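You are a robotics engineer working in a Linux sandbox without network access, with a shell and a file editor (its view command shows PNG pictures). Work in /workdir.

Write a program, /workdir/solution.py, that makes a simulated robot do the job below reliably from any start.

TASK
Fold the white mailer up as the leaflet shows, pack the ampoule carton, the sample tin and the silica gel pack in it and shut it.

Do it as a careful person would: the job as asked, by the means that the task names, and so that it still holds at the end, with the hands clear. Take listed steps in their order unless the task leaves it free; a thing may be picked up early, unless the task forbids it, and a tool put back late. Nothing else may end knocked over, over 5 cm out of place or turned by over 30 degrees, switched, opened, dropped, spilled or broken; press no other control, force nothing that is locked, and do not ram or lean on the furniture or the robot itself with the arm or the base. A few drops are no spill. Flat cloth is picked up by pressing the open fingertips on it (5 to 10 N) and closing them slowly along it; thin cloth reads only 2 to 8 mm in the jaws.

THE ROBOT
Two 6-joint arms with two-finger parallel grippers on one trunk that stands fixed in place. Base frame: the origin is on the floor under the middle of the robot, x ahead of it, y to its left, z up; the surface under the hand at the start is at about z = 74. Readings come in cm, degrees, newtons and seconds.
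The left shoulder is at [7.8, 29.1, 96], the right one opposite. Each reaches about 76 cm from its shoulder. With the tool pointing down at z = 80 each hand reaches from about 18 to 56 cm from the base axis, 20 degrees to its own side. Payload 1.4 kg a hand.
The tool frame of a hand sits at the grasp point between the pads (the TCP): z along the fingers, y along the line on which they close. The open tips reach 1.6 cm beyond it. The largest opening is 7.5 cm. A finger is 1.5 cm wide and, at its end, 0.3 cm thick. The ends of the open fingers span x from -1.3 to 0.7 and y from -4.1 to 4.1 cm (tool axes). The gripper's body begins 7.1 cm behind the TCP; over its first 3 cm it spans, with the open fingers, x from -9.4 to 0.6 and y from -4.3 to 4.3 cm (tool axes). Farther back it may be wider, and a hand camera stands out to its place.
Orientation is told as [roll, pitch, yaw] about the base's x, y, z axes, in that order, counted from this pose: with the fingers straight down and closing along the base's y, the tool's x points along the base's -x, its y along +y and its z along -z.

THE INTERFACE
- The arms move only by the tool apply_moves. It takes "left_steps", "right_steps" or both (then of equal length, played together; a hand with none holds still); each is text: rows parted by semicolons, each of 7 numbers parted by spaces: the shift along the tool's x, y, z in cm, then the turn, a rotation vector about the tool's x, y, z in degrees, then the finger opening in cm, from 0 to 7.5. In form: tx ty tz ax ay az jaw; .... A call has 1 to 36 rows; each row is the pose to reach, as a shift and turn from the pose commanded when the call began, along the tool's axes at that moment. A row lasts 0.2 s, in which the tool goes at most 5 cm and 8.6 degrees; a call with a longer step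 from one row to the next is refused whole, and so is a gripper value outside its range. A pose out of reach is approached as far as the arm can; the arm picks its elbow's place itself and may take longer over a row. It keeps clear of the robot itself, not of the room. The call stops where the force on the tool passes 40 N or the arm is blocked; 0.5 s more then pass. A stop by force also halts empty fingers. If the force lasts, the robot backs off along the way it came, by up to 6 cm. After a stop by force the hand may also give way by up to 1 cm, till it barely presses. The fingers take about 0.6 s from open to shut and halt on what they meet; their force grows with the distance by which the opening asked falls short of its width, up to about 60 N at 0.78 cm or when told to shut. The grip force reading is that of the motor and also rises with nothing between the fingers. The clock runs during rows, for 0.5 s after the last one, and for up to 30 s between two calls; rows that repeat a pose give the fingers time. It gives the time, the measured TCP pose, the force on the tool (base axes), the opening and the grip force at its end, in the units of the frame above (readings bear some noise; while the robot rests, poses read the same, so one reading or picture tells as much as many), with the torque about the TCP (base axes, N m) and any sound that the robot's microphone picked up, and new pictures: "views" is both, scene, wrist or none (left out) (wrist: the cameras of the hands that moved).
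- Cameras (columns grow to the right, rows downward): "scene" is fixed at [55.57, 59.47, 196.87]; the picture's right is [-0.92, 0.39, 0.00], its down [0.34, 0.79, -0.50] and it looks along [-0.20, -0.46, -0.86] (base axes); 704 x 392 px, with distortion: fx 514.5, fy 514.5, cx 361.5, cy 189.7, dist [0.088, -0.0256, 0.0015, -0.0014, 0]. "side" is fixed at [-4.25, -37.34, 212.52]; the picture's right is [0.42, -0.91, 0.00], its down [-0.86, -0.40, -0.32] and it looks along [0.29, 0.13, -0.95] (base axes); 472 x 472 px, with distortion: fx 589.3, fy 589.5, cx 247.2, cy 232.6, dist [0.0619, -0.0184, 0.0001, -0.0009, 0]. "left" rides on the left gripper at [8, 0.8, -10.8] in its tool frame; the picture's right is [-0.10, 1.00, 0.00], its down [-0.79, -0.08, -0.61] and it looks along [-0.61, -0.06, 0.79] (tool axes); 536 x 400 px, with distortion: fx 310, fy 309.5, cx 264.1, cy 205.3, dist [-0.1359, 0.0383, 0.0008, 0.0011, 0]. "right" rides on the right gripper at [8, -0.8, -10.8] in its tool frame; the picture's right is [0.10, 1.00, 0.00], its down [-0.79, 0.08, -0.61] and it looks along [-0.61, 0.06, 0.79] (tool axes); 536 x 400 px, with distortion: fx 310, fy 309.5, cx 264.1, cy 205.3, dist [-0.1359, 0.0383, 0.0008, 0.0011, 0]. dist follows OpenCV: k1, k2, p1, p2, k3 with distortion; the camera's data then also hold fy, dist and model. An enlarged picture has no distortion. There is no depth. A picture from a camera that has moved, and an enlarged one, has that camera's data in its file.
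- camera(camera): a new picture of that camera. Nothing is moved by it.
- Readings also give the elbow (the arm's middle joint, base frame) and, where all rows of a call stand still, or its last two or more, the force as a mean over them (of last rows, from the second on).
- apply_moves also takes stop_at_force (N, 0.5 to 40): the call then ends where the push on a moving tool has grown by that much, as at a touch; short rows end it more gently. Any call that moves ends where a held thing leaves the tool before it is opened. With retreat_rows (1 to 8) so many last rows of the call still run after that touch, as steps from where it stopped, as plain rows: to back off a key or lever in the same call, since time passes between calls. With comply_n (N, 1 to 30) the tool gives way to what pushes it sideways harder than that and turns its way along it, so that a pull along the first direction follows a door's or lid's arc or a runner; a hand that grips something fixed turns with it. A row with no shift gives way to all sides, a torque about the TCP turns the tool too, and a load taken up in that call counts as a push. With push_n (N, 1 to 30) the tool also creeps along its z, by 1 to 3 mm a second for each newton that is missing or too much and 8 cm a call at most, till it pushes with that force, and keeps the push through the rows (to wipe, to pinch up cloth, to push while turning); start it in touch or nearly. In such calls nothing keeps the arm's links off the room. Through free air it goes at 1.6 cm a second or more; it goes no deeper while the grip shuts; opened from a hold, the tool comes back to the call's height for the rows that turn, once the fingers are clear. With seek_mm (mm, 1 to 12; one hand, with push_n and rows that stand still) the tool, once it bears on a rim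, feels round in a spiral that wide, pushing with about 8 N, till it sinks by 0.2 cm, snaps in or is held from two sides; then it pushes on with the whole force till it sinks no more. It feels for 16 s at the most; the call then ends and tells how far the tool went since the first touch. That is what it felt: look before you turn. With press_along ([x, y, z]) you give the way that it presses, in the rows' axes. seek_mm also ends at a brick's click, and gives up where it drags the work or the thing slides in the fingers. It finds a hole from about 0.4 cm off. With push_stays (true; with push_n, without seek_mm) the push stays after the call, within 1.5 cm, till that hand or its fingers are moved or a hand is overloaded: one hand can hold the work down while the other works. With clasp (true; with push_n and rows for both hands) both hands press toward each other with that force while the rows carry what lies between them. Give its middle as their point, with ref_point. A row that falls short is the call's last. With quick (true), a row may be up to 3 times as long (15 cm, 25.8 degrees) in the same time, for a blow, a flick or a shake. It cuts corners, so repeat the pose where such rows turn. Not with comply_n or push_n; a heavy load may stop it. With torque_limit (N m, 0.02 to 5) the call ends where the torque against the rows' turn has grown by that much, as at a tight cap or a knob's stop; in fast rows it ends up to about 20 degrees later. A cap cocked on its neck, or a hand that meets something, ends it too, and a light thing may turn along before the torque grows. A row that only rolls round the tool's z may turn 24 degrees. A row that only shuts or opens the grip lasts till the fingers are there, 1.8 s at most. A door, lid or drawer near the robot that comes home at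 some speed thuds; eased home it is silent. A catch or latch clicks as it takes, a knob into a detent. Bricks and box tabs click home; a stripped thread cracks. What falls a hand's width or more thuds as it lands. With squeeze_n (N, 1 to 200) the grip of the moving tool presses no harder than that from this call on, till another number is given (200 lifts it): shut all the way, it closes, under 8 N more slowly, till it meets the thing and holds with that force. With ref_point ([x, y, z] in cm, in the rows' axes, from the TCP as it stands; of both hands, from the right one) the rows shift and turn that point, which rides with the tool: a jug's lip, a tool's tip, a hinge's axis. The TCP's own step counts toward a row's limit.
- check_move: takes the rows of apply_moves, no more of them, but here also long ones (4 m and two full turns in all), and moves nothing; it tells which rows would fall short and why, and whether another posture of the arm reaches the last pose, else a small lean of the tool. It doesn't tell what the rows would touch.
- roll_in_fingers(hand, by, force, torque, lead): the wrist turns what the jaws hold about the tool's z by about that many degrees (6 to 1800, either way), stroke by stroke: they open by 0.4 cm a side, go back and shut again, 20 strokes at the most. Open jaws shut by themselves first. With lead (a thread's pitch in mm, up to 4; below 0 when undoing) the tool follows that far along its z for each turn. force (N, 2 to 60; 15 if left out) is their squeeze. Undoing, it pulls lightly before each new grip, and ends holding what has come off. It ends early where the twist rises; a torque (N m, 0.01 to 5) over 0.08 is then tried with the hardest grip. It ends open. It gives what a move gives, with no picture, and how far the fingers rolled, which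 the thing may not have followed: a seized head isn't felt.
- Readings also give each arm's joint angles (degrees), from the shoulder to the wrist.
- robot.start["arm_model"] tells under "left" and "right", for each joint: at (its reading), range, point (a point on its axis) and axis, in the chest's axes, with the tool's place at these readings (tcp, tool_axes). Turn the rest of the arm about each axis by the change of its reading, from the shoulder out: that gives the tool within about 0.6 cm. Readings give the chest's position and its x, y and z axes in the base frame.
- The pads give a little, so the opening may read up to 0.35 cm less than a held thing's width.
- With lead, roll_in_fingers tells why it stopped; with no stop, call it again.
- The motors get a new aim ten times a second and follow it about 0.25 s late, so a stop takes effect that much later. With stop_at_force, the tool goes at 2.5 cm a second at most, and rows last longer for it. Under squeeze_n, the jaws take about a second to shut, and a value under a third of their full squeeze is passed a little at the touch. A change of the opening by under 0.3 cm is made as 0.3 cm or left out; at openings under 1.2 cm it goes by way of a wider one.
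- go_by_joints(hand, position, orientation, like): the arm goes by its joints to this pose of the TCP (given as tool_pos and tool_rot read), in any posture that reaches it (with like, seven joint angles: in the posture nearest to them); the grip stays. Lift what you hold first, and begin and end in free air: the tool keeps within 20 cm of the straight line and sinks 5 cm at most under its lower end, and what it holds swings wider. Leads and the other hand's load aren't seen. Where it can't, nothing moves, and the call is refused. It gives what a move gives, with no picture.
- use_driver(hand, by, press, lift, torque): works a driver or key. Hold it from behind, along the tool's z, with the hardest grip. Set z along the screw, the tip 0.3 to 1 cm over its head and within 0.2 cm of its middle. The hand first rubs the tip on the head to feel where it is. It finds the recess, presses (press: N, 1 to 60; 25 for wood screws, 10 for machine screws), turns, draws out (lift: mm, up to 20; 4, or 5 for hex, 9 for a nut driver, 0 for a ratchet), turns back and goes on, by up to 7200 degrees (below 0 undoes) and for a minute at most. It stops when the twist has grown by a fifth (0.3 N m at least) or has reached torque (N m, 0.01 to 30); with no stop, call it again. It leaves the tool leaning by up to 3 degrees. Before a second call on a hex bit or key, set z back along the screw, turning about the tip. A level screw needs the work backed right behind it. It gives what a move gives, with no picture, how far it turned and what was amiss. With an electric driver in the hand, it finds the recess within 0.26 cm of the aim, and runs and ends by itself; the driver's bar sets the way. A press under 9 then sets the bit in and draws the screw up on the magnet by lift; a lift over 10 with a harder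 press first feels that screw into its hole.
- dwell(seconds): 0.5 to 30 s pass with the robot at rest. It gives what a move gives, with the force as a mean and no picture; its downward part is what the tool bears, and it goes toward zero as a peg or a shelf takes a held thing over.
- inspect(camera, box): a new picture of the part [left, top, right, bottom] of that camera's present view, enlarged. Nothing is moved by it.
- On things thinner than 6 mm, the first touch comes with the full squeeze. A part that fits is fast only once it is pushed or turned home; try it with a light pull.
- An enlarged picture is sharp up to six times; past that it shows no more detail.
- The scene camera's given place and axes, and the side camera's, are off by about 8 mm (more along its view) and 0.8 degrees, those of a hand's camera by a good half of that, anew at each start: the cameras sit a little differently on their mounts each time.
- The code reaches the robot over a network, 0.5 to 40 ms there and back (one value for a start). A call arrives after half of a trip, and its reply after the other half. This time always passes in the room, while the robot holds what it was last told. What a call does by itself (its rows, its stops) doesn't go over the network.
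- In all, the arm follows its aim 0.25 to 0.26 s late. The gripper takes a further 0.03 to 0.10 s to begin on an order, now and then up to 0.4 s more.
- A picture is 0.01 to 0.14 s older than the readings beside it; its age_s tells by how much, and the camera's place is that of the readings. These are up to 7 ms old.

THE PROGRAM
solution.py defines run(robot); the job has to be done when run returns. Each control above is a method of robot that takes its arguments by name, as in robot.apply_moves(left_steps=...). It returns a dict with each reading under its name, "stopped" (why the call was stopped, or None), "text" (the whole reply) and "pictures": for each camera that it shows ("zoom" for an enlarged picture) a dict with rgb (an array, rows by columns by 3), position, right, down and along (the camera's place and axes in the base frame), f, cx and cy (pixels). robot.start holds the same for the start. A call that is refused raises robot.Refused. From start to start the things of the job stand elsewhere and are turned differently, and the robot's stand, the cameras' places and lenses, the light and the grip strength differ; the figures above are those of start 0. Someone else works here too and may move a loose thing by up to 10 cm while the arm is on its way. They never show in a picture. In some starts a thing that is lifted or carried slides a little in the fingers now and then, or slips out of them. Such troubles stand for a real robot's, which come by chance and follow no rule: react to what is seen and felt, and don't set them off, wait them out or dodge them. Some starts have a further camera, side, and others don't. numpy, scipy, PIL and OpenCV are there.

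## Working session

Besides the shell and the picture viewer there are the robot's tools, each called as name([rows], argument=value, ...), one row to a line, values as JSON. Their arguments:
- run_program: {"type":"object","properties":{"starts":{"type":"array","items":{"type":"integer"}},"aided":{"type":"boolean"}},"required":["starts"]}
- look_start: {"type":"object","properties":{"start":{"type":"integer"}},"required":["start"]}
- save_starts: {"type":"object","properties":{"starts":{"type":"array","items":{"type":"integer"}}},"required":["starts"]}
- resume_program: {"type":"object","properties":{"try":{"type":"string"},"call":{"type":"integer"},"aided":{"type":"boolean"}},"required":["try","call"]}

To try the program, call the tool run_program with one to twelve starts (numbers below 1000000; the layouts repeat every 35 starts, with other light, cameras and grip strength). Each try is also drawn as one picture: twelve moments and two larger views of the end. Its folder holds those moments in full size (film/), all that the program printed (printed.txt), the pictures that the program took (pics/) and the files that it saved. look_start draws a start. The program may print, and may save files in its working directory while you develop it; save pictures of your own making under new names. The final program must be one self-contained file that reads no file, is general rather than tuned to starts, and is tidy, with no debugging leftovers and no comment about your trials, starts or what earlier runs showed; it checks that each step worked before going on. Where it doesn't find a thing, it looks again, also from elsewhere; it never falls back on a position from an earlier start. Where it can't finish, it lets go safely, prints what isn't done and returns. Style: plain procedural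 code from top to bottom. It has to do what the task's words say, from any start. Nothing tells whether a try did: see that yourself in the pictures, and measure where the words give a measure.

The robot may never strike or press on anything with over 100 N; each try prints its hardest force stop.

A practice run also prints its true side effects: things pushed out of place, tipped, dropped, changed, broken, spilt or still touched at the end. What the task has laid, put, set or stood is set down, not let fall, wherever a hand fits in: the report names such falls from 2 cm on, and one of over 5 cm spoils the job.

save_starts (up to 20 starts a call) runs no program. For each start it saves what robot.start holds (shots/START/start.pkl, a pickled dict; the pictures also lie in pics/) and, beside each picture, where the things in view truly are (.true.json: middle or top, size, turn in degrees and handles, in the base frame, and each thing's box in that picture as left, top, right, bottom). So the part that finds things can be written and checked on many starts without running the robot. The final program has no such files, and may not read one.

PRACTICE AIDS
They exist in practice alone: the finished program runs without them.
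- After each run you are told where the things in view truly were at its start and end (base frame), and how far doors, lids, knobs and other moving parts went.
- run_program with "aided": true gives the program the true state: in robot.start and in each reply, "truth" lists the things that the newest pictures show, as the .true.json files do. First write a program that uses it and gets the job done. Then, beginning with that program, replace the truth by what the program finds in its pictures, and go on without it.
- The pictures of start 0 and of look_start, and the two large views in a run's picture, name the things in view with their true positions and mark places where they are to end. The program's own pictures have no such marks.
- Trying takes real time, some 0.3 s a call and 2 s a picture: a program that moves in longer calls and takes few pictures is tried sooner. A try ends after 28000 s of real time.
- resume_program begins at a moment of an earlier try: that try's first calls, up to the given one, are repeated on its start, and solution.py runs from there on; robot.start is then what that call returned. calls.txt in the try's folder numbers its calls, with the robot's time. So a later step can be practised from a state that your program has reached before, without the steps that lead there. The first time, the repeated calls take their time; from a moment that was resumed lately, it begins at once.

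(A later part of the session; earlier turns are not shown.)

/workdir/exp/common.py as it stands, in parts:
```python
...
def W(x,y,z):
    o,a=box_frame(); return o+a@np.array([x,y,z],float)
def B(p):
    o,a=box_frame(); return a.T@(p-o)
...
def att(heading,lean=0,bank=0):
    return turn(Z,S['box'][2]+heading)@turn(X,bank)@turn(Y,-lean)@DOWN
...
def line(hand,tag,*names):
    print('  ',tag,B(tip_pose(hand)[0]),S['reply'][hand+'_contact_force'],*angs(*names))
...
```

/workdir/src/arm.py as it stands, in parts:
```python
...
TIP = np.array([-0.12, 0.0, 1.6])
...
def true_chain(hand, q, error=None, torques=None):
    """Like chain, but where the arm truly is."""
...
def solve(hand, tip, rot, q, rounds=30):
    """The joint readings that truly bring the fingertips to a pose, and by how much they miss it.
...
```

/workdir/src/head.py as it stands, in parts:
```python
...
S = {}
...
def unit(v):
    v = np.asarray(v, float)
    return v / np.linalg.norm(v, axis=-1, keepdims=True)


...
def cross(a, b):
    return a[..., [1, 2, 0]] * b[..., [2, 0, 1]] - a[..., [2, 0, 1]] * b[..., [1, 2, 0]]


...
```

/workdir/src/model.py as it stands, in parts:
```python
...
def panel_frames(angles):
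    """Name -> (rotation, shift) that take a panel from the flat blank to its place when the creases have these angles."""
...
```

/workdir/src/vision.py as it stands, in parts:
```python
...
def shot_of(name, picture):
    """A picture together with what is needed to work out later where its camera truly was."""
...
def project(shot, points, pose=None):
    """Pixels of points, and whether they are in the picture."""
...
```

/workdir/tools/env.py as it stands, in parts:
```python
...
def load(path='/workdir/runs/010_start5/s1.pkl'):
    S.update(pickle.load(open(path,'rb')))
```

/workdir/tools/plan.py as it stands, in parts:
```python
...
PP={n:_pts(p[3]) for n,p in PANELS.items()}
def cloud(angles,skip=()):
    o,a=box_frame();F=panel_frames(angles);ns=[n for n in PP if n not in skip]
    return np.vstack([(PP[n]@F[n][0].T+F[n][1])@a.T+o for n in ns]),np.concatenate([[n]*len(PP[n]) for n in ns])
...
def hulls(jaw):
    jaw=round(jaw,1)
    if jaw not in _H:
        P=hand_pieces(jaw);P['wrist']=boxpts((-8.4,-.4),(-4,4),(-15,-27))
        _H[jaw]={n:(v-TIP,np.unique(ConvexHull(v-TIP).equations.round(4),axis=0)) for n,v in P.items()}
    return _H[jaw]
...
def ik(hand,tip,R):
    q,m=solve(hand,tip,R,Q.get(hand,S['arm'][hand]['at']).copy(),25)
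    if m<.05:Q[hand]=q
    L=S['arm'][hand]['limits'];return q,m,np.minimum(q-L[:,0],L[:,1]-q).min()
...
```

View /workdir/tmp/m.png

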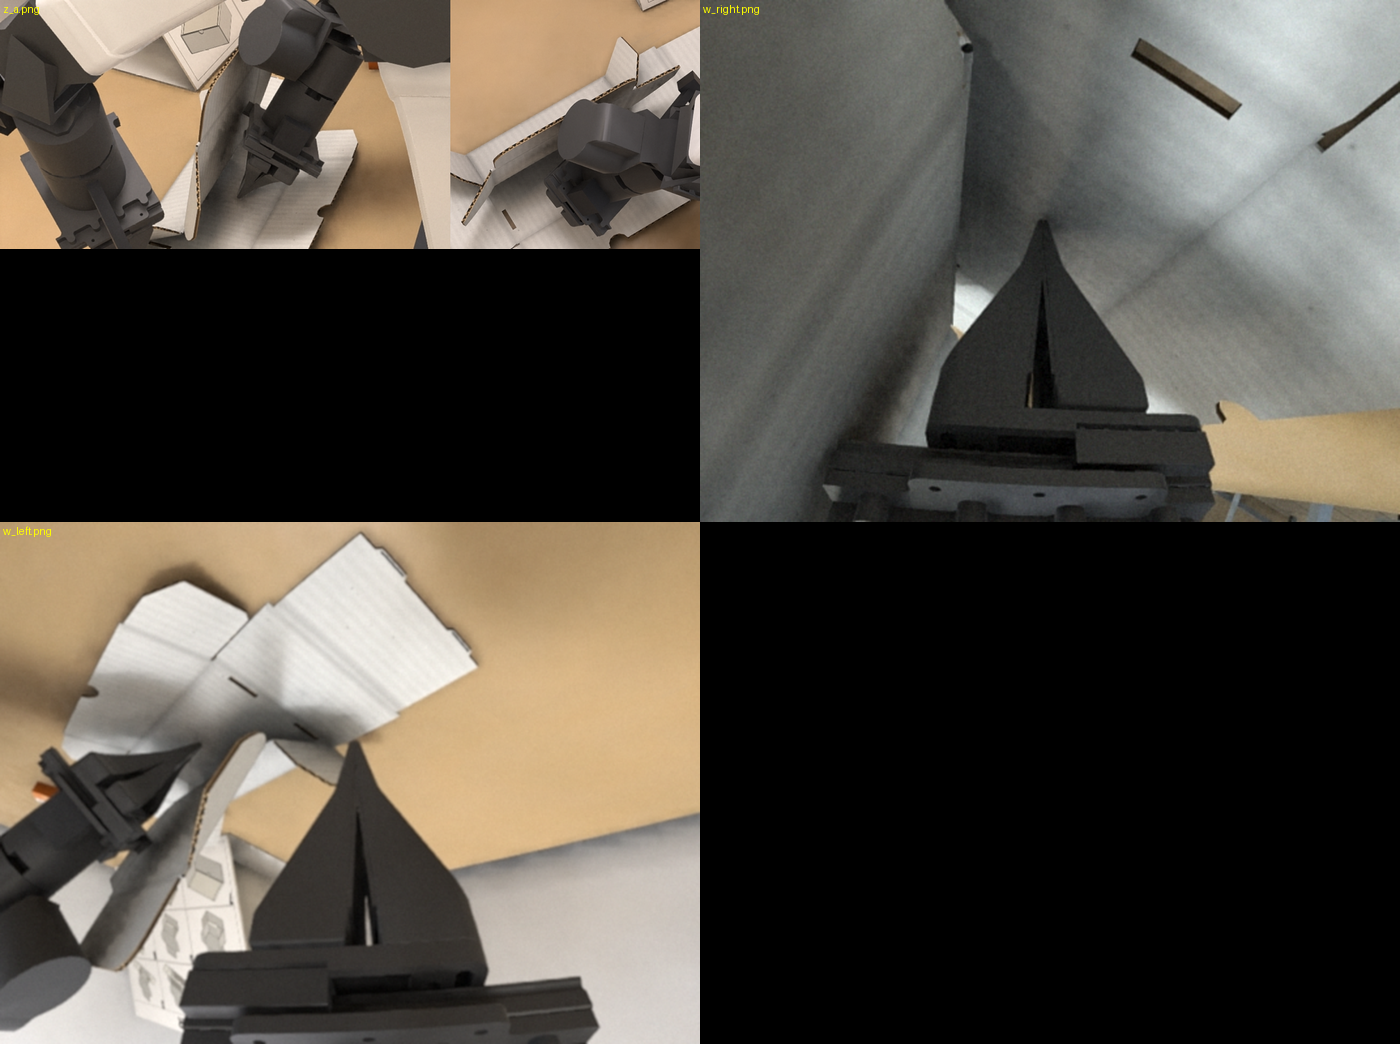

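```bash
cd /workdir; cat tools/shape.py tools/plan.py tools/env.py; cat tmp/p1.py; ls runs/058_start5/pics
```

```text
# hand and arm shape as convex pieces (tool frame, origin at TCP), distances by point sampling / GJK-like
from scipy.spatial import ConvexHull
def boxpts(x,y,z): return np.array([[a,b,c] for a in x for b in y for c in z],float)
def hand_pieces(jaw):
    out={}
    for s in(1,-1):
        j=jaw/2
        sec=lambda d,x0,t:boxpts((x0,.55),(s*j,s*(j+t)),(1.6-d,))
        out['f%d'%s]=np.vstack([sec(0,-.8,.3),sec(2.5,-3.05,.8)])
        out['g%d'%s]=np.vstack([sec(2.5,-3.05,.8),sec(6.7,-6.8,2.7 if jaw<3 else max(.8,2.7-(jaw-3)*.3)),sec(8.7,-7.8,max(.6,3.2-j*.7))])
    out['body']=np.vstack([boxpts((-9.4,.6),(-4.3,4.3),(-7.1,-10.1))])
    c=np.linspace(0,2*np.pi,10,endpoint=False)
    ring=lambda r,z,x=-4.4:np.c_[x+r*np.cos(c),r*np.sin(c),np.full(10,z)]
    out['motor']=np.vstack([ring(3.5,-10),ring(3.5,-19.5)])
    out['stalk']=boxpts((0,7),(-1,1),(-11,-13))
    out['cam']=boxpts((6.3,10.9),(-2.6,2.6),(-9.5,-14))
    return out
def gjk(A,B):
    """distance between the hulls of two point sets (0 if they overlap)"""
    v=A[0]-B[0];W=[v]
    for _ in range(30):
        w=A[np.argmin(A@v)]-B[np.argmax(B@v)]
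        if v@v-v@w<1e-3*np.sqrt(v@v)+1e-9:break
        W=np.array([*W,w]);best=None
        n=len(W)
        for m in range(1<<(n-1),1<<n):
            P=W[[i for i in range(n) if m>>i&1]]
            if len(P)==1:l=np.ones(1)
            else:
                E=P[1:]-P[0];t=np.linalg.solve(E@E.T+1e-12*np.eye(len(E)),-E@P[0]);l=np.r_[1-t.sum(),t]
            if (l>=-1e-9).all():
                u=l@P
                if best is None or u@u<best[0]@best[0]-1e-12:best=(u,P)
        v,W=best
        if v@v<1e-6 or len(W)==4:return 0.
    return np.sqrt(v@v)
exec(open('/workdir/tools/env.py').read());exec(open('/workdir/tools/shape.py').read())
from scipy.optimize import minimize
load('/workdir/runs/024_start5/s1.pkl');S['error']={h:ERROR_MEAN.copy() for h in HANDS};S['box']=np.array([38.5,0,-90.])
def _pts(poly,g=.8):
    P=np.array(poly,float);o=[]
    for a,b in zip(P,np.roll(P,-1,0)):
        n=max(1,int(np.linalg.norm(b-a)/.5));o+=list(a+np.outer(np.arange(n)/n,b-a))
    for x in np.arange(P[:,0].min()+.4,P[:,0].max(),g):
        for y in np.arange(P[:,1].min()+.4,P[:,1].max(),g):
            if cv2.pointPolygonTest(P.astype('f4'),(x,y),False)>0:o.append([x,y])
    return np.c_[np.array(o),np.full(len(o),CARD/2)]
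PP={n:_pts(p[3]) for n,p in PANELS.items()}
def cloud(angles,skip=()):
    o,a=box_frame();F=panel_frames(angles);ns=[n for n in PP if n not in skip]
    return np.vstack([(PP[n]@F[n][0].T+F[n][1])@a.T+o for n in ns]),np.concatenate([[n]*len(PP[n]) for n in ns])
_H={}
def hulls(jaw):
    jaw=round(jaw,1)
    if jaw not in _H:
        P=hand_pieces(jaw);P['wrist']=boxpts((-8.4,-.4),(-4,4),(-15,-27))
        _H[jaw]={n:(v-TIP,np.unique(ConvexHull(v-TIP).equations.round(4),axis=0)) for n,v in P.items()}
    return _H[jaw]
def verts(tip,R,jaw): return np.vstack([v for v,_ in hulls(jaw).values()])@R.T+tip
def handcloud(tip,R,jaw):
    o=[]
    for v,_ in hulls(jaw).values():
        i,j=np.triu_indices(len(v),1);k=slice(None,None,1+len(i)//60);o+=[v,(v[i[k]]+v[j[k]])/2]
    return np.vstack(o)@R.T+tip
Q={};STAND=51
def ik(hand,tip,R):
    q,m=solve(hand,tip,R,Q.get(hand,S['arm'][hand]['at']).copy(),25)
    if m<.05:Q[hand]=q
    L=S['arm'][hand]['limits'];return q,m,np.minimum(q-L[:,0],L[:,1]-q).min()
def score(hand,tip,R,jaw,cl,other=None,slope=.22,cap=1.5,doik=True):
    """worst slack in cm and what causes it"""
    pts,names=cl;loc=(pts-tip)@R;near=np.abs(loc+[0,0,12]).max(1)<17;loc=loc[near];nm=names[near];out=[(3,'free')]
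    d=np.minimum(np.linalg.norm(loc-[0,jaw/2,0],axis=1),np.linalg.norm(loc+[0,jaw/2,0],axis=1))
    keep=d>2;loc,nm,d=loc[keep],nm[keep],d[keep];need=np.minimum(slope*(d-1.5),cap)
    if len(loc):
        for n,(v,E) in hulls(jaw).items():
            s=((loc@E[:,:3].T+E[:,3]).max(1)-.12-need)*cap/np.maximum(need,.5);i=s.argmin();out.append((s[i],n+':'+nm[i]))
    Vv=verts(tip,R,jaw);far=np.linalg.norm(Vv-tip,axis=1)>7
    out.append(((Vv[far,2]-TABLE-1.5).min(),'table'));low=Vv[:,2]<93
    if low.any():out.append((Vv[low,0].min()-17,'shelf'))
    Hc=handcloud(tip,R,jaw);Hc=Hc[(Hc[:,2]<104)];out.append((np.maximum(Hc[:,1]+7,STAND+.25*(Hc[:,2]-74)-Hc[:,0]).min(),'stand'))
    if other is not None:
        lo=(handcloud(*other)-tip)@R
        out.append((min((lo@E[:,:3].T+E[:,3]).max(1).min() for v,E in hulls(jaw).values())-2,'other'))
        out.append((np.linalg.norm(tip+R@[-4.8,0,-17]-other[0]-other[1]@[-4.8,0,-17])-17.5,'wrists'))
    if doik:
        q,m,mg=ik(hand,tip,R);out.append(((mg-10)/6-3*m,'ik'))
    return min(out)
def search(hand,frames,starts,n=1,show=2,**k):
    """frames: (tip or f(R)->tip, jaw, cloud, other); attitudes: n keyframes, linear between"""
    T=np.linspace(0,n-1,len(frames));res=[]
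    def atts(v):
        v=v.reshape(n,3);return [[np.interp(t,range(n),v[:,i]) for i in range(3)] for t in T]
    def ev(v):
        return [score(hand,f[0](att(*a)) if callable(f[0]) else f[0],att(*a),*f[1:],**k) for f,a in zip(frames,atts(v))]
    def cost(v):
        s=np.array([e[0] for e in ev(v)]);return np.log(np.exp(-3*np.minimum(s,1.5)).sum())/3+.002*np.abs(np.diff(v.reshape(n,3),axis=0)).sum()
    for s in starts:
        v=np.array(s,float).ravel();v=np.tile(v,n) if len(v)==3 else v
        r=minimize(cost,v,method='Nelder-Mead',options=dict(initial_simplex=np.vstack([v,v+14*np.eye(len(v))]),maxfev=90*n,xatol=1,fatol=.02));res.append((r.fun,r.x))
    for f,v in sorted(res,key=lambda r:r[0])[:show]:print('%.2f'%f,v.reshape(n,3).round().tolist(),' '.join('%.1f(%s)'%e for e in ev(v)))
def check(hand,frames,A,**k):
    print(' '.join('%.1f(%s)'%score(hand,f[0],att(*a),*f[1:],**k) for f,a in zip(frames,A)))
def jam(hand,p,R,n):
    q,m,mg=ik(hand,p,R);pts,ax=chain(hand,q)[2:];J=cross(ax,(p-pts)/100).T;C=J@np.diag(1/STIFFNESS)@J.T*100;K=np.linalg.inv(C)
    return 'Kzx/Kxx %.2f  Kxx %.1f  Czx/Cxx %.2f Cxx %.2f ik %.1f %.0f'%(-Z@K@n/(n@K@n),n@K@n,Z@C@n/(n@C@n),n@C@n,m,mg)
def wrist(p,R): return p+R@[-4.8,0,-17]
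import sys,pickle
sys.path.insert(0,'/workdir')
parts=open('/workdir/src/ORDER').read().split()
exec('\n\n'.join(open(f'/workdir/src/{p}.py').read() for p in parts)+'\n'+open('/workdir/exp/common.py').read())
def load(path='/workdir/runs/010_start5/s1.pkl'):
    S.update(pickle.load(open(path,'rb')))
exec(open('/workdir/tools/plan.py').read())
S['box']=np.array([38.,0,-90.])
ang={'front':75,'back':66,'lid':6,'wing L':37,'front ear R':74}
other=(W(-3.5,-.5,.3),att(0,25,0),0)
for (x,y),jaw in(((13.4,10.0),0),((13.6,8.5),0),((13.2,10.2),4)):
    fr=[]
    for t in(0,35,75,110,145):
        a={**ang,'back ear R':t}
        def f(R,a=a):
            n=normal('back ear R',a)
            if jaw==0: return contact('back ear R',a,x,y,R)
            return contact('back ear R',a,x,y,R,jaw,finger=1 if R[:,1]@n<0 else -1)
        fr.append((f,jaw,cloud(a),other))
    print(x,y,jaw)
    search('right',fr,[[(139,41,41),(153,54,2),(174,37,-19)],[(100,15,55),(87,30,47),(67,32,19)],[(170,35,0),(130,30,10),(90,25,10)],[(60,10,50),(60,20,35),(60,25,20)]],n=3,show=3)
142_scene.json
142_scene.png
143_zoom.json
143_zoom.png
144_side.json
144_side.png
145_zoom.json
145_zoom.png
146_left.json
146_left.png
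147_right.json
147_right.png
149_side.json
149_side.png
```

```bash
cd /workdir && cat > tmp/w1.py <<'E'
exec(open('/workdir/tools/env.py').read())
import json
load('/workdir/runs/057_start5/s2.pkl')
print({k:v for k,v in S['arm']['right'].items()})
p,R,j,_=S['meant']['right']
q,m=solve('right',p,R,S['arm']['right']['at'].copy())
tp,tr,pts,ax=true_chain('right',q)
print(q,m);print('pts tool',(pts-tp)@tr);print('ax tool',ax@tr)
def pic(n):
    d=json.load(open(n+'.json'));d['rgb']=cv2.imread(n+'.png');return d
ims=[]
for n,name in(('143_zoom','scene'),('145_zoom','side')):
    d=pic('runs/058_start5/pics/'+n);sh=shot_of(name,d);im=d['rgb'].copy()
    def L(a,b,c=(0,0,255)):
        u=project(sh,np.array([a,b]))[0];cv2.line(im,tuple(u[0].round().astype(int)),tuple(u[1].round().astype(int)),c,1)
    tip=tp+tr@TIP;L(tip,tip+tr@[0,0,-8.7],(0,255,0))
    for i in(3,4,5):
        L(pts[i]-4*ax[i],pts[i]+4*ax[i],(255,0,0))
    a=ax[4];c=pts[4];c=c+a*((tp+tr@[-4.4,0,0]-c)@a);u=unit(cross(a,Z));v=cross(a,u)
    print('J5 foot tool',(c-tp)@tr,'axis',a, B(c))
    sg=np.sign(a[0])
    for s in(3.5,8):
        P=[c+sg*s*a+2.9*(np.cos(t)*u+np.sin(t)*v) for t in np.linspace(0,6.283,17)]
        for x,y in zip(P,P[1:]):L(x,y)
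    ims.append(cv2.resize(im,(int(700*im.shape[1]/im.shape[0]),700)))
cv2.imwrite('tmp/m.png',np.hstack(ims))
E
python3 tmp/w1.py
```

```text
{'at': array([43.28, 15.34, 85.22, 79.68, 89.7 , 42.95]), 'limits': array([[-148.,  173.],
       [ -88.,  118.],
       [   2.,  175.],
       [ -88.,   88.],
       [   2.,  178.],
       [-118.,  118.]]), 'points': array([[  5.99, -30.01,  91.91],
       [  7.44, -28.64,  96.  ],
       [ 12.54, -23.85, 121.46],
       [ 30.87,  -6.6 , 122.87],
       [ 33.73,  -3.91, 115.45],
       [ 30.83,  -6.62, 111.94]]), 'axes': array([[ 0.  ,  0.  ,  1.  ],
       [-0.69,  0.73,  0.  ],
       [-0.69,  0.73,  0.  ],
       [-0.69,  0.73,  0.  ],
       [-0.73, -0.69,  0.  ],
       [-0.01,  0.  , -1.  ]]), 'tcp': array([26.34, -6.63, 98.87]), 'rot': array([[-1.  , -0.01, -0.01],
       [-0.01,  1.  ,  0.  ],
       [ 0.01,  0.  , -1.  ]])}
[ 44.79  34.01 128.   -15.    85.25 -59.53] 0.0
pts tool [[  9.41  23.5  -38.16]
 [  7.1   20.2  -40.27]
 [ -6.92  -0.34 -49.13]
 [ -4.77   0.24 -24.02]
 [ -6.57  -3.31 -16.63]
 [ -4.4   -0.   -13.1 ]]
ax tool [[-0.36 -0.47 -0.8 ]
 [-0.84  0.55  0.06]
 [-0.84  0.55  0.06]
 [-0.84  0.55  0.06]
 [ 0.55  0.84  0.  ]
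 [-0.   -0.    1.  ]]
J5 foot tool [ -4.4    0.   -16.63] axis [-0.57 -0.57 -0.59] [ 5.07 -9.96 16.52]
J5 foot tool [ -4.4    0.   -16.63] axis [-0.57 -0.57 -0.59] [ 5.07 -9.96 16.52]
```

View /workdir/tmp/m.png

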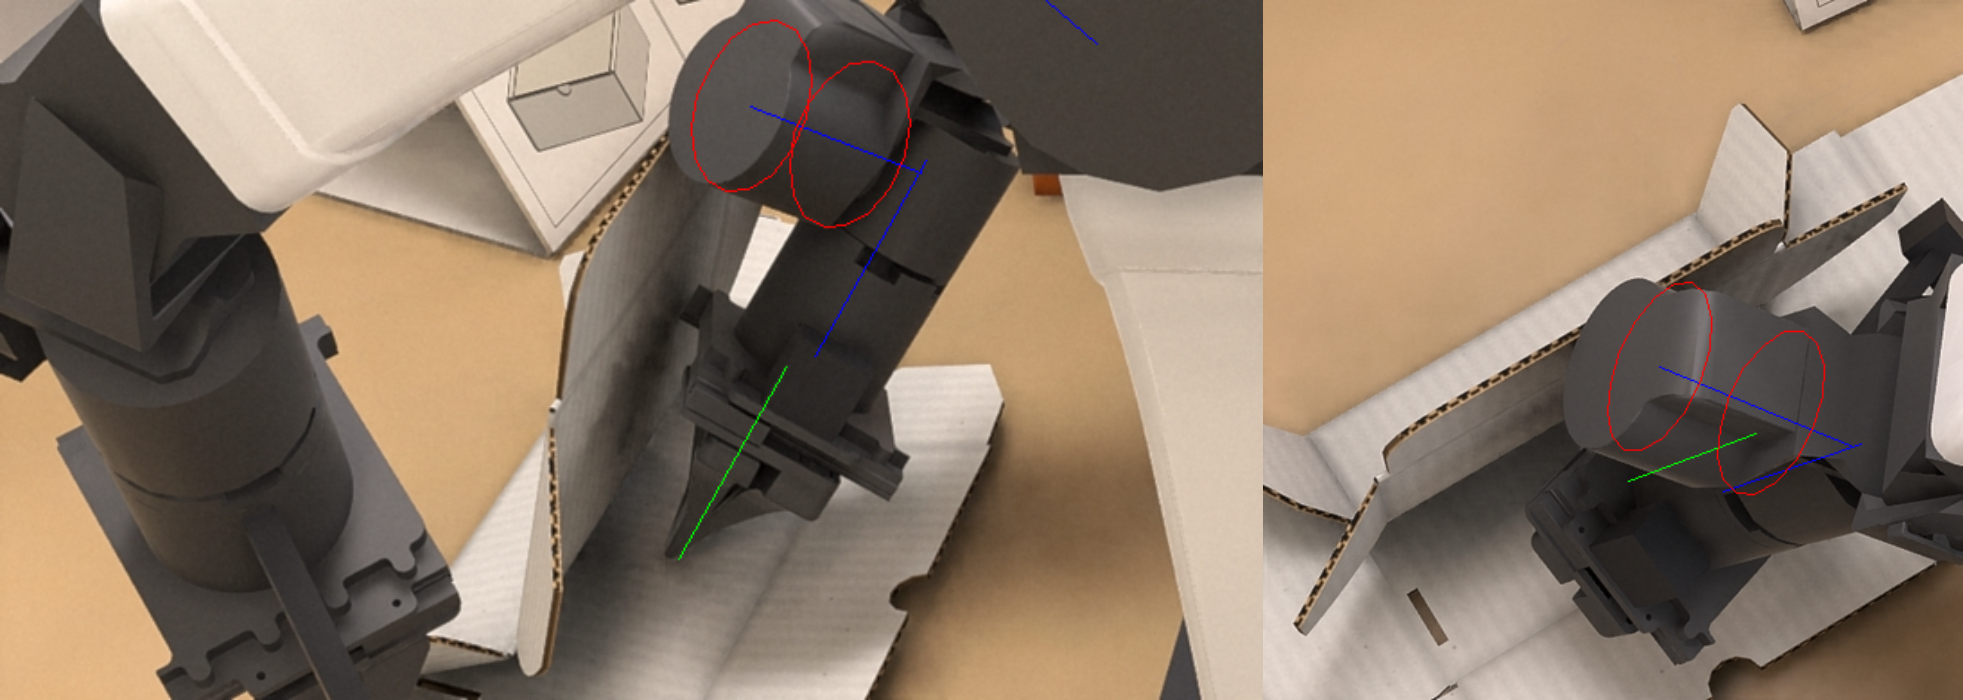

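```bash
cd /workdir && cat >> tools/plan.py <<'E'
def wrist_caps(hand,q):
    """capsules (a,b,r) of the wrist motor, wrist link and forearm"""
    tp,tr,pts,ax=true_chain(hand,q);c=tp+tr@[-4.4,0,-16.63];o=unit(pts[4]-c)
    return {'j5':(c+2*o,c+7.3*o,3.3),'j4':(c+5*o,pts[3],3.6),'fore':(pts[3],pts[2],4.2)}
def capdist(P,a,b,r):
    t=np.clip((P-a)@(b-a)/((b-a)@(b-a)),0,1);return np.linalg.norm(P-a-t[:,None]*(b-a),axis=1)-r
_score=score
def score(hand,tip,R,jaw,cl,other=None,**k):
    out=[_score(hand,tip,R,jaw,cl,other,**k)];q=ik(hand,tip,R)[0]
    for n,c in wrist_caps(hand,q).items():
        d=capdist(cl[0],*c);out.append((d.min()-1.5,n+':'+cl[1][d.argmin()]))
    return min(out)
def dists(hand,tip,R,jaw,cl):
    loc=(cl[0]-tip)@R;o={}
    for n,(v,E) in hulls(jaw).items():
        if n!='wrist':o[n]=(loc@E[:,:3].T+E[:,3]).max(1)
    for n,c in wrist_caps(hand,ik(hand,tip,R)[0]).items():o[n]=capdist(cl[0],*c)
    return o
E
cat > tmp/p2.py <<'E'
exec(open('/workdir/tools/plan.py').read())
S['box']=np.array([39.5,-1,-92.])
for x,y,a in[(1,-1.7,(183,24,-28)),(6.5,-1.7,(183,24,-28)),(6.5,-1.7,(183,30,-20)),(7,-1.7,(183,35,-15)),(7,-1.7,(183,35,-25)),(5.5,-1.7,(183,35,-15)),(5.5,-2.5,(183,35,-8)),(7,-2.5,(183,35,0))]:
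    tip,R=W(x,y,.2),att(*a);print(x,y,a,'ik',ik('right',tip,R)[1:])
    for t in(130,145,162):
        for l in np.arange(-100,1,1.):
            cl=cloud({'back':t,'lid':l,'wing L':28},skip=[n for n in PP if n not in('lid','tuck','wing R','wing L')])
            D=dists('right',tip,R,0,cl);k=min(D,key=lambda n:D[n].min())
            if D[k].min()<.12:break
        print('   ',t,l,k,cl[1][D[k].argmin()],B(cl[0][D[k].argmin()]).round(1),{n:round(D[n].min(),1) for n in('j5','motor','cam','stalk')})
E
python3 tmp/p2.py
```

```text
1 -1.7 (183, 24, -28) ik (0.0, np.float64(45.22577049333418))
    130 -24.0 j5 tuck [ 0.8 -3.  21.7] {'j5': np.float64(0.1), 'motor': np.float64(3.3), 'cam': np.float64(2.7), 'stalk': np.float64(4.2)}
    145 -43.0 j5 tuck [ 0.8 -3.  20.8] {'j5': np.float64(-0.1), 'motor': np.float64(2.4), 'cam': np.float64(1.5), 'stalk': np.float64(3.1)}
    162 -62.0 body lid [ 5.  -1.6  9.6] {'j5': np.float64(0.1), 'motor': np.float64(1.8), 'cam': np.float64(0.6), 'stalk': np.float64(2.1)}
6.5 -1.7 (183, 24, -28) ik (0.0, np.float64(35.296328611789136))
    130 -25.0 j5 tuck [ 6.6 -2.7 21.5] {'j5': np.float64(-0.2), 'motor': np.float64(3.3), 'cam': np.float64(3.2), 'stalk': np.float64(4.8)}
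    145 -45.0 j5 tuck [ 6.6 -2.4 20.6] {'j5': np.float64(0.1), 'motor': np.float64(2.7), 'cam': np.float64(2.6), 'stalk': np.float64(3.8)}
    162 -64.0 body wing R [10.2 -1.3  9.1] {'j5': np.float64(0.1), 'motor': np.float64(2.0), 'cam': np.float64(2.4), 'stalk': np.float64(3.0)}
6.5 -1.7 (183, 30, -20) ik (0.0, np.float64(38.6719439629137))
    130 -36.0 j5 tuck [ 7.8  0.6 20.5] {'j5': np.float64(0.0), 'motor': np.float64(3.0), 'cam': np.float64(4.2), 'stalk': np.float64(4.4)}
    145 -54.0 j5 tuck [ 7.2  0.3 20.6] {'j5': np.float64(-0.1), 'motor': np.float64(2.4), 'cam': np.float64(3.8), 'stalk': np.float64(3.5)}
    162 -74.0 body wing R [11.8 -0.   9.2] {'j5': np.float64(0.5), 'motor': np.float64(2.1), 'cam': np.float64(3.2), 'stalk': np.float64(2.9)}
7 -1.7 (183, 35, -15) ik (0.0, np.float64(40.30227924726978))
    130 -37.0 j5 tuck [ 7.8  0.9 20.5] {'j5': np.float64(0.1), 'motor': np.float64(2.2), 'cam': np.float64(5.8), 'stalk': np.float64(4.0)}
    145 -59.0 body wing R [12.6  0.9  8.5] {'j5': np.float64(0.7), 'motor': np.float64(1.9), 'cam': np.float64(5.3), 'stalk': np.float64(3.2)}
    162 -83.0 body wing R [12.6  0.9  8.3] {'j5': np.float64(2.1), 'motor': np.float64(2.2), 'cam': np.float64(4.3), 'stalk': np.float64(3.1)}
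7 -1.7 (183, 35, -25) ik (0.0, np.float64(31.70605615367859))
    130 -11.0 body wing R [ 8.6 -3.2 14.1] {'j5': np.float64(0.8), 'motor': np.float64(0.9), 'cam': np.float64(5.4), 'stalk': np.float64(3.2)}
    145 -43.0 body wing R [12.6 -0.4  8.4] {'j5': np.float64(0.6), 'motor': np.float64(1.9), 'cam': np.float64(5.0), 'stalk': np.float64(3.3)}
    162 -71.0 body wing R [12.6 -0.4  8.4] {'j5': np.float64(2.1), 'motor': np.float64(2.2), 'cam': np.float64(4.2), 'stalk': np.float64(3.2)}
5.5 -1.7 (183, 35, -15) ik (0.0, np.float64(42.10364282448978))
    130 -42.0 j5 tuck [ 7.8  2.3 20.5] {'j5': np.float64(-0.1), 'motor': np.float64(2.7), 'cam': np.float64(4.5), 'stalk': np.float64(4.0)}
    145 -61.0 body wing R [11.   1.   7.7] {'j5': np.float64(0.1), 'motor': np.float64(2.2), 'cam': np.float64(4.0), 'stalk': np.float64(3.1)}
    162 -83.0 body wing R [11.   0.9  8.3] {'j5': np.float64(1.3), 'motor': np.float64(2.2), 'cam': np.float64(3.1), 'stalk': np.float64(2.8)}
5.5 -2.5 (183, 35, -8) ik (0.0, np.float64(46.89046382856094))
    130 -49.0 j5 tuck [ 7.8  4.  19.8] {'j5': np.float64(0.0), 'motor': np.float64(2.8), 'cam': np.float64(4.7), 'stalk': np.float64(4.2)}
    145 -67.0 j5 tuck [ 7.5  3.9 19.6] {'j5': np.float64(0.1), 'motor': np.float64(2.2), 'cam': np.float64(4.1), 'stalk': np.float64(3.3)}
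    162 -86.0 body wing R [11.   1.   7.4] {'j5': np.float64(0.6), 'motor': np.float64(2.2), 'cam': np.float64(3.2), 'stalk': np.float64(2.9)}
7 -2.5 (183, 35, 0) ik (0.0, np.float64(53.54210985043518))
    130 -56.0 j5 tuck [ 7.8  5.8 19.4] {'j5': np.float64(0.0), 'motor': np.float64(2.0), 'cam': np.float64(6.3), 'stalk': np.float64(3.7)}
    145 -80.0 body wing R [12.6  2.2  7.3] {'j5': np.float64(1.2), 'motor': np.float64(2.2), 'cam': np.float64(5.4), 'stalk': np.float64(3.4)}
    162 -96.0 body wing R [12.6  1.9  7.1] {'j5': np.float64(1.5), 'motor': np.float64(2.1), 'cam': np.float64(4.5), 'stalk': np.float64(3.0)}
```

```bash
cd /workdir && cat > tmp/p2.py <<'E'
exec(open('/workdir/tools/plan.py').read())
S['box']=np.array([39.5,-1,-92.])
for x,y,a in[(2,-2,(90,40,0)),(2,-3,(90,35,0)),(3,-2,(110,38,0)),(3,-2,(120,38,-10)),(3,-2,(135,30,-20)),(3,-2,(135,35,-15)),(5,-2,(100,35,15))]:
    tip,R=W(x,y,.2),att(*a);print(x,y,a,'ik',ik('right',tip,R)[1:],score('right',tip,R,0,cloud({'front':17,'back':90},skip=('base',))))
    for t in(115,125,135,145,162):
        for l in np.arange(-100,1,1.):
            ang={'back':t,'lid':l,'wing L':28}
            cl=cloud(ang,skip=[n for n in PP if n not in('lid','tuck','wing R','wing L')])
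            D=dists('right',tip,R,0,cl);k=min(D,key=lambda n:D[n].min())
            if D[k].min()<.12:break
        P=B(cl[0][D[k].argmin()]);rot,sh=panel_frames(ang)['lid'];u=rot.T@(P-sh)
        print('   ',t,l,k,cl[1][D[k].argmin()],u[:2].round(1),'j5 %.1f'%D['j5'].min())
E
python3 tmp/p2.py
```

```text
2 -2 (90, 40, 0) ik (0.0, np.float64(53.50117378699072)) (np.float64(0.11957385987498981), 'table')
    115 -2.0 j5 tuck [-3.4 29. ] j5 -0.0
    125 -16.0 j5 tuck [-3.4 29. ] j5 0.0
    135 -33.0 body lid [ 3.4 20.8] j5 1.1
    145 -48.0 body lid [-2.2 21.6] j5 1.7
    162 -71.0 body lid [-0.6 23.2] j5 2.6
2 -3 (90, 35, 0) ik (0.0, np.float64(55.68956705851488)) (np.float64(1.3773916906681514), 'shelf')
    115 -4.0 j5 tuck [-3.4 29. ] j5 -0.2
    125 -18.0 j5 tuck [-3.4 29. ] j5 -0.1
    135 -32.0 body lid [-2.2 20.8] j5 0.1
    145 -48.0 body lid [-2.2 21.6] j5 1.0
    162 -71.0 body lid [-0.6 23.2] j5 2.0
3 -2 (110, 38, 0) ik (0.0, np.float64(45.5846183388893)) (np.float64(0.6623299069458568), 'table')
    115 -9.0 body lid [ 6.6 20. ] j5 0.6
    125 -26.0 body lid [ 5.8 20. ] j5 1.6
    135 -43.0 body lid [ 6.6 20.8] j5 2.7
    145 -58.0 body lid [ 6.6 21.6] j5 3.5
    162 -79.0 body lid [ 5.8 23.2] j5 4.1
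3 -2 (120, 38, -10) ik (0.0, np.float64(46.63754258082082)) (np.float64(0.1810324443939919), 'table')
    115 -5.0 body lid [ 3.4 20. ] j5 0.5
    125 -22.0 body lid [ 3.4 20.8] j5 1.5
    135 -39.0 body lid [ 3.4 20.8] j5 2.6
    145 -54.0 body lid [ 3.4 21.6] j5 3.3
    162 -76.0 body tuck [ 3.8 23.8] j5 4.2
3 -2 (135, 30, -20) ik (0.0, np.float64(52.181522983889494)) (np.float64(0.771257619880358), 'body:front')
    115 -4.0 body lid [ 0.2 20. ] j5 0.2
    125 -20.0 body lid [ 0.2 20.8] j5 0.8
    135 -40.0 body lid [ 0.2 20.8] j5 2.8
    145 -55.0 body lid [ 0.2 21.6] j5 3.5
    162 -75.0 body lid [ 0.2 23.2] j5 3.6
3 -2 (135, 35, -15) ik (0.0, np.float64(46.055583533602544)) (np.float64(0.40753982677397094), 'cam:front ear R')
    115 -4.0 j5 tuck [ 0.3 29.7] j5 -0.0
    125 -22.0 body lid [ 1.8 20.8] j5 1.3
    135 -38.0 body lid [ 1.8 20.8] j5 2.1
    145 -53.0 body lid [ 1.8 21.6] j5 2.8
    162 -75.0 body tuck [ 1.8 23.8] j5 3.7
5 -2 (100, 35, 15) ik (0.0, np.float64(38.69673869997163)) (np.float64(0.7043998905455311), 'table')
    115 -13.0 j5 tuck [ 7. 29.] j5 0.0
    125 -30.0 body wing R [11.8 17.9] j5 1.0
    135 -49.0 body wing R [11.8 18.7] j5 2.7
    145 -63.0 body wing R [11.8 19.5] j5 3.2
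    162 -85.0 body wing R [11.  21.9] j5 4.3
```

```bash
cd /workdir && cat > tmp/p2.py <<'E'
exec(open('/workdir/tools/plan.py').read())
S['box']=np.array([39.5,-1,-92.])
import itertools
sk=[n for n in PP if n not in('lid','tuck','wing R','wing L')]
CL={(t,l):cloud({'back':t,'lid':l,'wing L':28},skip=sk) for t in(122,135,162) for l in range(-100,1,3)}
fl=cloud({'front':17,'back':90},skip=('base',));res=[]
for x,y,h,le,b in itertools.product((3,),(-2,-3.2),(100,115,130,145,160),(5,15,25,35),(-30,-20,-10,0)):
    tip,R=W(x,y,.2),att(h,le,b);sc=score('right',tip,R,0,fl)
    if sc[0]<.5:continue
    o=[]
    for t in(122,135,162):
        for l in range(-100,1,3):
            cl=CL[t,l];D=dists('right',tip,R,0,cl);k=min(D,key=lambda n:D[n].min())
            if D[k].min()<.12:break
        P=B(cl[0][D[k].argmin()]);rot,sh=panel_frames({'back':t,'lid':l})['lid'];u=rot.T@(P-sh)
        o.append((l,k,u[:2].round(1).tolist(),round(float(D['j5'].min()),1)))
    if o[1][3]>1 and o[0][1]=='body':print(x,y,h,le,b,'%.1f'%sc[0],o)
E
time python3 tmp/p2.py
```

```text
3 -2 100 25 -20 0.7 [(-31, 'body', [1.0, 19.2], 1.3), (-52, 'body', [1.8, 20.8], 2.0), (-85, 'body', [1.8, 23.2], 2.4)]
3 -2 100 35 -10 1.0 [(-19, 'body', [4.2, 20.0], 0.9), (-43, 'body', [4.2, 20.8], 2.6), (-76, 'body', [3.4, 23.2], 2.8)]
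3 -2 100 35 0 1.5 [(-19, 'body', [6.6, 20.0], 0.0), (-43, 'body', [6.6, 20.8], 2.0), (-79, 'body', [6.6, 23.2], 3.3)]
3 -2 115 25 -30 0.5 [(-22, 'body', [-1.4, 19.2], 1.9), (-43, 'body', [-1.4, 20.0], 2.3), (-79, 'body', [-1.4, 22.4], 3.7)]
3 -2 115 25 -20 0.7 [(-28, 'body', [1.0, 20.0], 2.0), (-49, 'body', [1.0, 20.8], 2.8), (-85, 'body', [1.0, 23.2], 4.0)]
3 -2 115 35 -10 1.0 [(-22, 'body', [3.4, 20.0], 1.9), (-43, 'body', [3.4, 20.8], 2.9), (-79, 'body', [3.8, 23.8], 4.2)]
3 -2 115 35 0 0.8 [(-28, 'body', [5.8, 19.2], 2.0), (-49, 'body', [5.8, 20.8], 3.2), (-85, 'body', [5.8, 23.2], 4.7)]
3 -2 130 15 -30 0.7 [(-25, 'body', [-2.2, 18.4], 1.5), (-49, 'body', [-3.0, 19.2], 2.4), (-82, 'body', [-3.0, 22.4], 3.6)]
3 -2 130 25 -20 1.1 [(-22, 'body', [0.2, 20.0], 1.3), (-43, 'body', [0.2, 20.8], 2.2), (-79, 'body', [0.2, 23.2], 3.3)]
3 -2 130 35 -10 0.6 [(-22, 'body', [2.6, 20.0], 1.5), (-43, 'body', [2.6, 20.8], 2.6), (-79, 'body', [3.1, 23.8], 4.0)]
3 -2 145 5 -30 0.9 [(-25, 'body', [-4.6, 17.6], 0.7), (-52, 'body', [-4.6, 18.4], 2.0), (-85, 'body', [-4.6, 20.8], 3.2)]
3 -2 145 15 -20 0.7 [(-25, 'body', [-2.2, 19.2], 0.5), (-49, 'body', [-2.2, 20.0], 2.2), (-85, 'body', [-2.2, 22.4], 3.5)]
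3 -2 145 25 -10 0.6 [(-31, 'body', [0.2, 19.2], 1.1), (-52, 'body', [1.0, 20.0], 2.2), (-85, 'body', [0.2, 23.2], 3.0)]
3 -3.2 100 25 -20 1.2 [(-22, 'body', [1.8, 20.0], 0.6), (-43, 'body', [1.8, 20.8], 1.3), (-79, 'body', [1.8, 23.2], 2.1)]
3 -3.2 100 25 -10 1.1 [(-25, 'body', [3.4, 19.2], 0.3), (-46, 'body', [4.2, 20.8], 1.2), (-82, 'body', [4.2, 23.2], 2.4)]
3 -3.2 100 25 0 0.9 [(-28, 'body', [5.8, 19.2], 0.3), (-49, 'body', [5.8, 20.0], 1.4), (-85, 'body', [5.8, 22.4], 2.9)]
3 -3.2 115 25 -20 1.2 [(-19, 'body', [1.0, 20.0], 1.0), (-43, 'body', [1.0, 20.8], 2.6), (-79, 'body', [1.0, 23.2], 3.6)]
3 -3.2 115 25 -10 0.9 [(-25, 'body', [2.6, 19.2], 0.8), (-46, 'body', [2.6, 20.8], 1.8), (-82, 'body', [2.6, 23.2], 3.1)]
3 -3.2 115 35 0 1.4 [(-19, 'body', [5.8, 20.0], 0.7), (-40, 'body', [5.8, 20.8], 1.8), (-76, 'body', [5.8, 23.2], 3.3)]
3 -3.2 130 15 -30 0.8 [(-13, 'body', [-3.0, 20.0], 1.0), (-37, 'body', [-3.0, 19.2], 1.9), (-76, 'body', [-3.0, 21.6], 3.4)]
3 -3.2 130 15 -20 0.7 [(-28, 'body', [-1.4, 18.4], 1.6), (-49, 'body', [-1.4, 19.2], 2.4), (-82, 'body', [-1.4, 22.4], 2.7)]
3 -3.2 130 25 -20 0.9 [(-13, 'body', [0.2, 20.0], 0.1), (-37, 'body', [0.2, 20.8], 1.9), (-73, 'body', [0.2, 23.2], 2.8)]
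3 -3.2 130 25 -10 0.9 [(-25, 'body', [1.8, 20.0], 1.0), (-46, 'body', [1.8, 20.8], 2.0), (-82, 'body', [1.8, 23.2], 3.5)]
3 -3.2 130 35 0 1.0 [(-22, 'body', [5.0, 20.0], 0.4), (-43, 'body', [5.0, 20.8], 1.6), (-79, 'body', [5.0, 23.2], 3.2)]
3 -3.2 145 5 -30 1.0 [(-13, 'body', [-4.6, 17.6], 0.5), (-40, 'body', [-4.6, 18.4], 1.5), (-79, 'body', [-4.6, 20.8], 3.3)]
3 -3.2 145 5 -20 0.6 [(-25, 'body', [-3.0, 17.6], 0.1), (-52, 'body', [-3.0, 18.4], 2.1), (-85, 'body', [-3.8, 20.8], 2.5)]
3 -3.2 145 15 -10 0.7 [(-31, 'body', [-1.4, 18.4], 0.3), (-52, 'body', [-0.6, 19.2], 1.4), (-85, 'body', [-0.6, 22.4], 2.0)]
real	0m9.584s
user	0m9.682s
sys	0m0.088s
```

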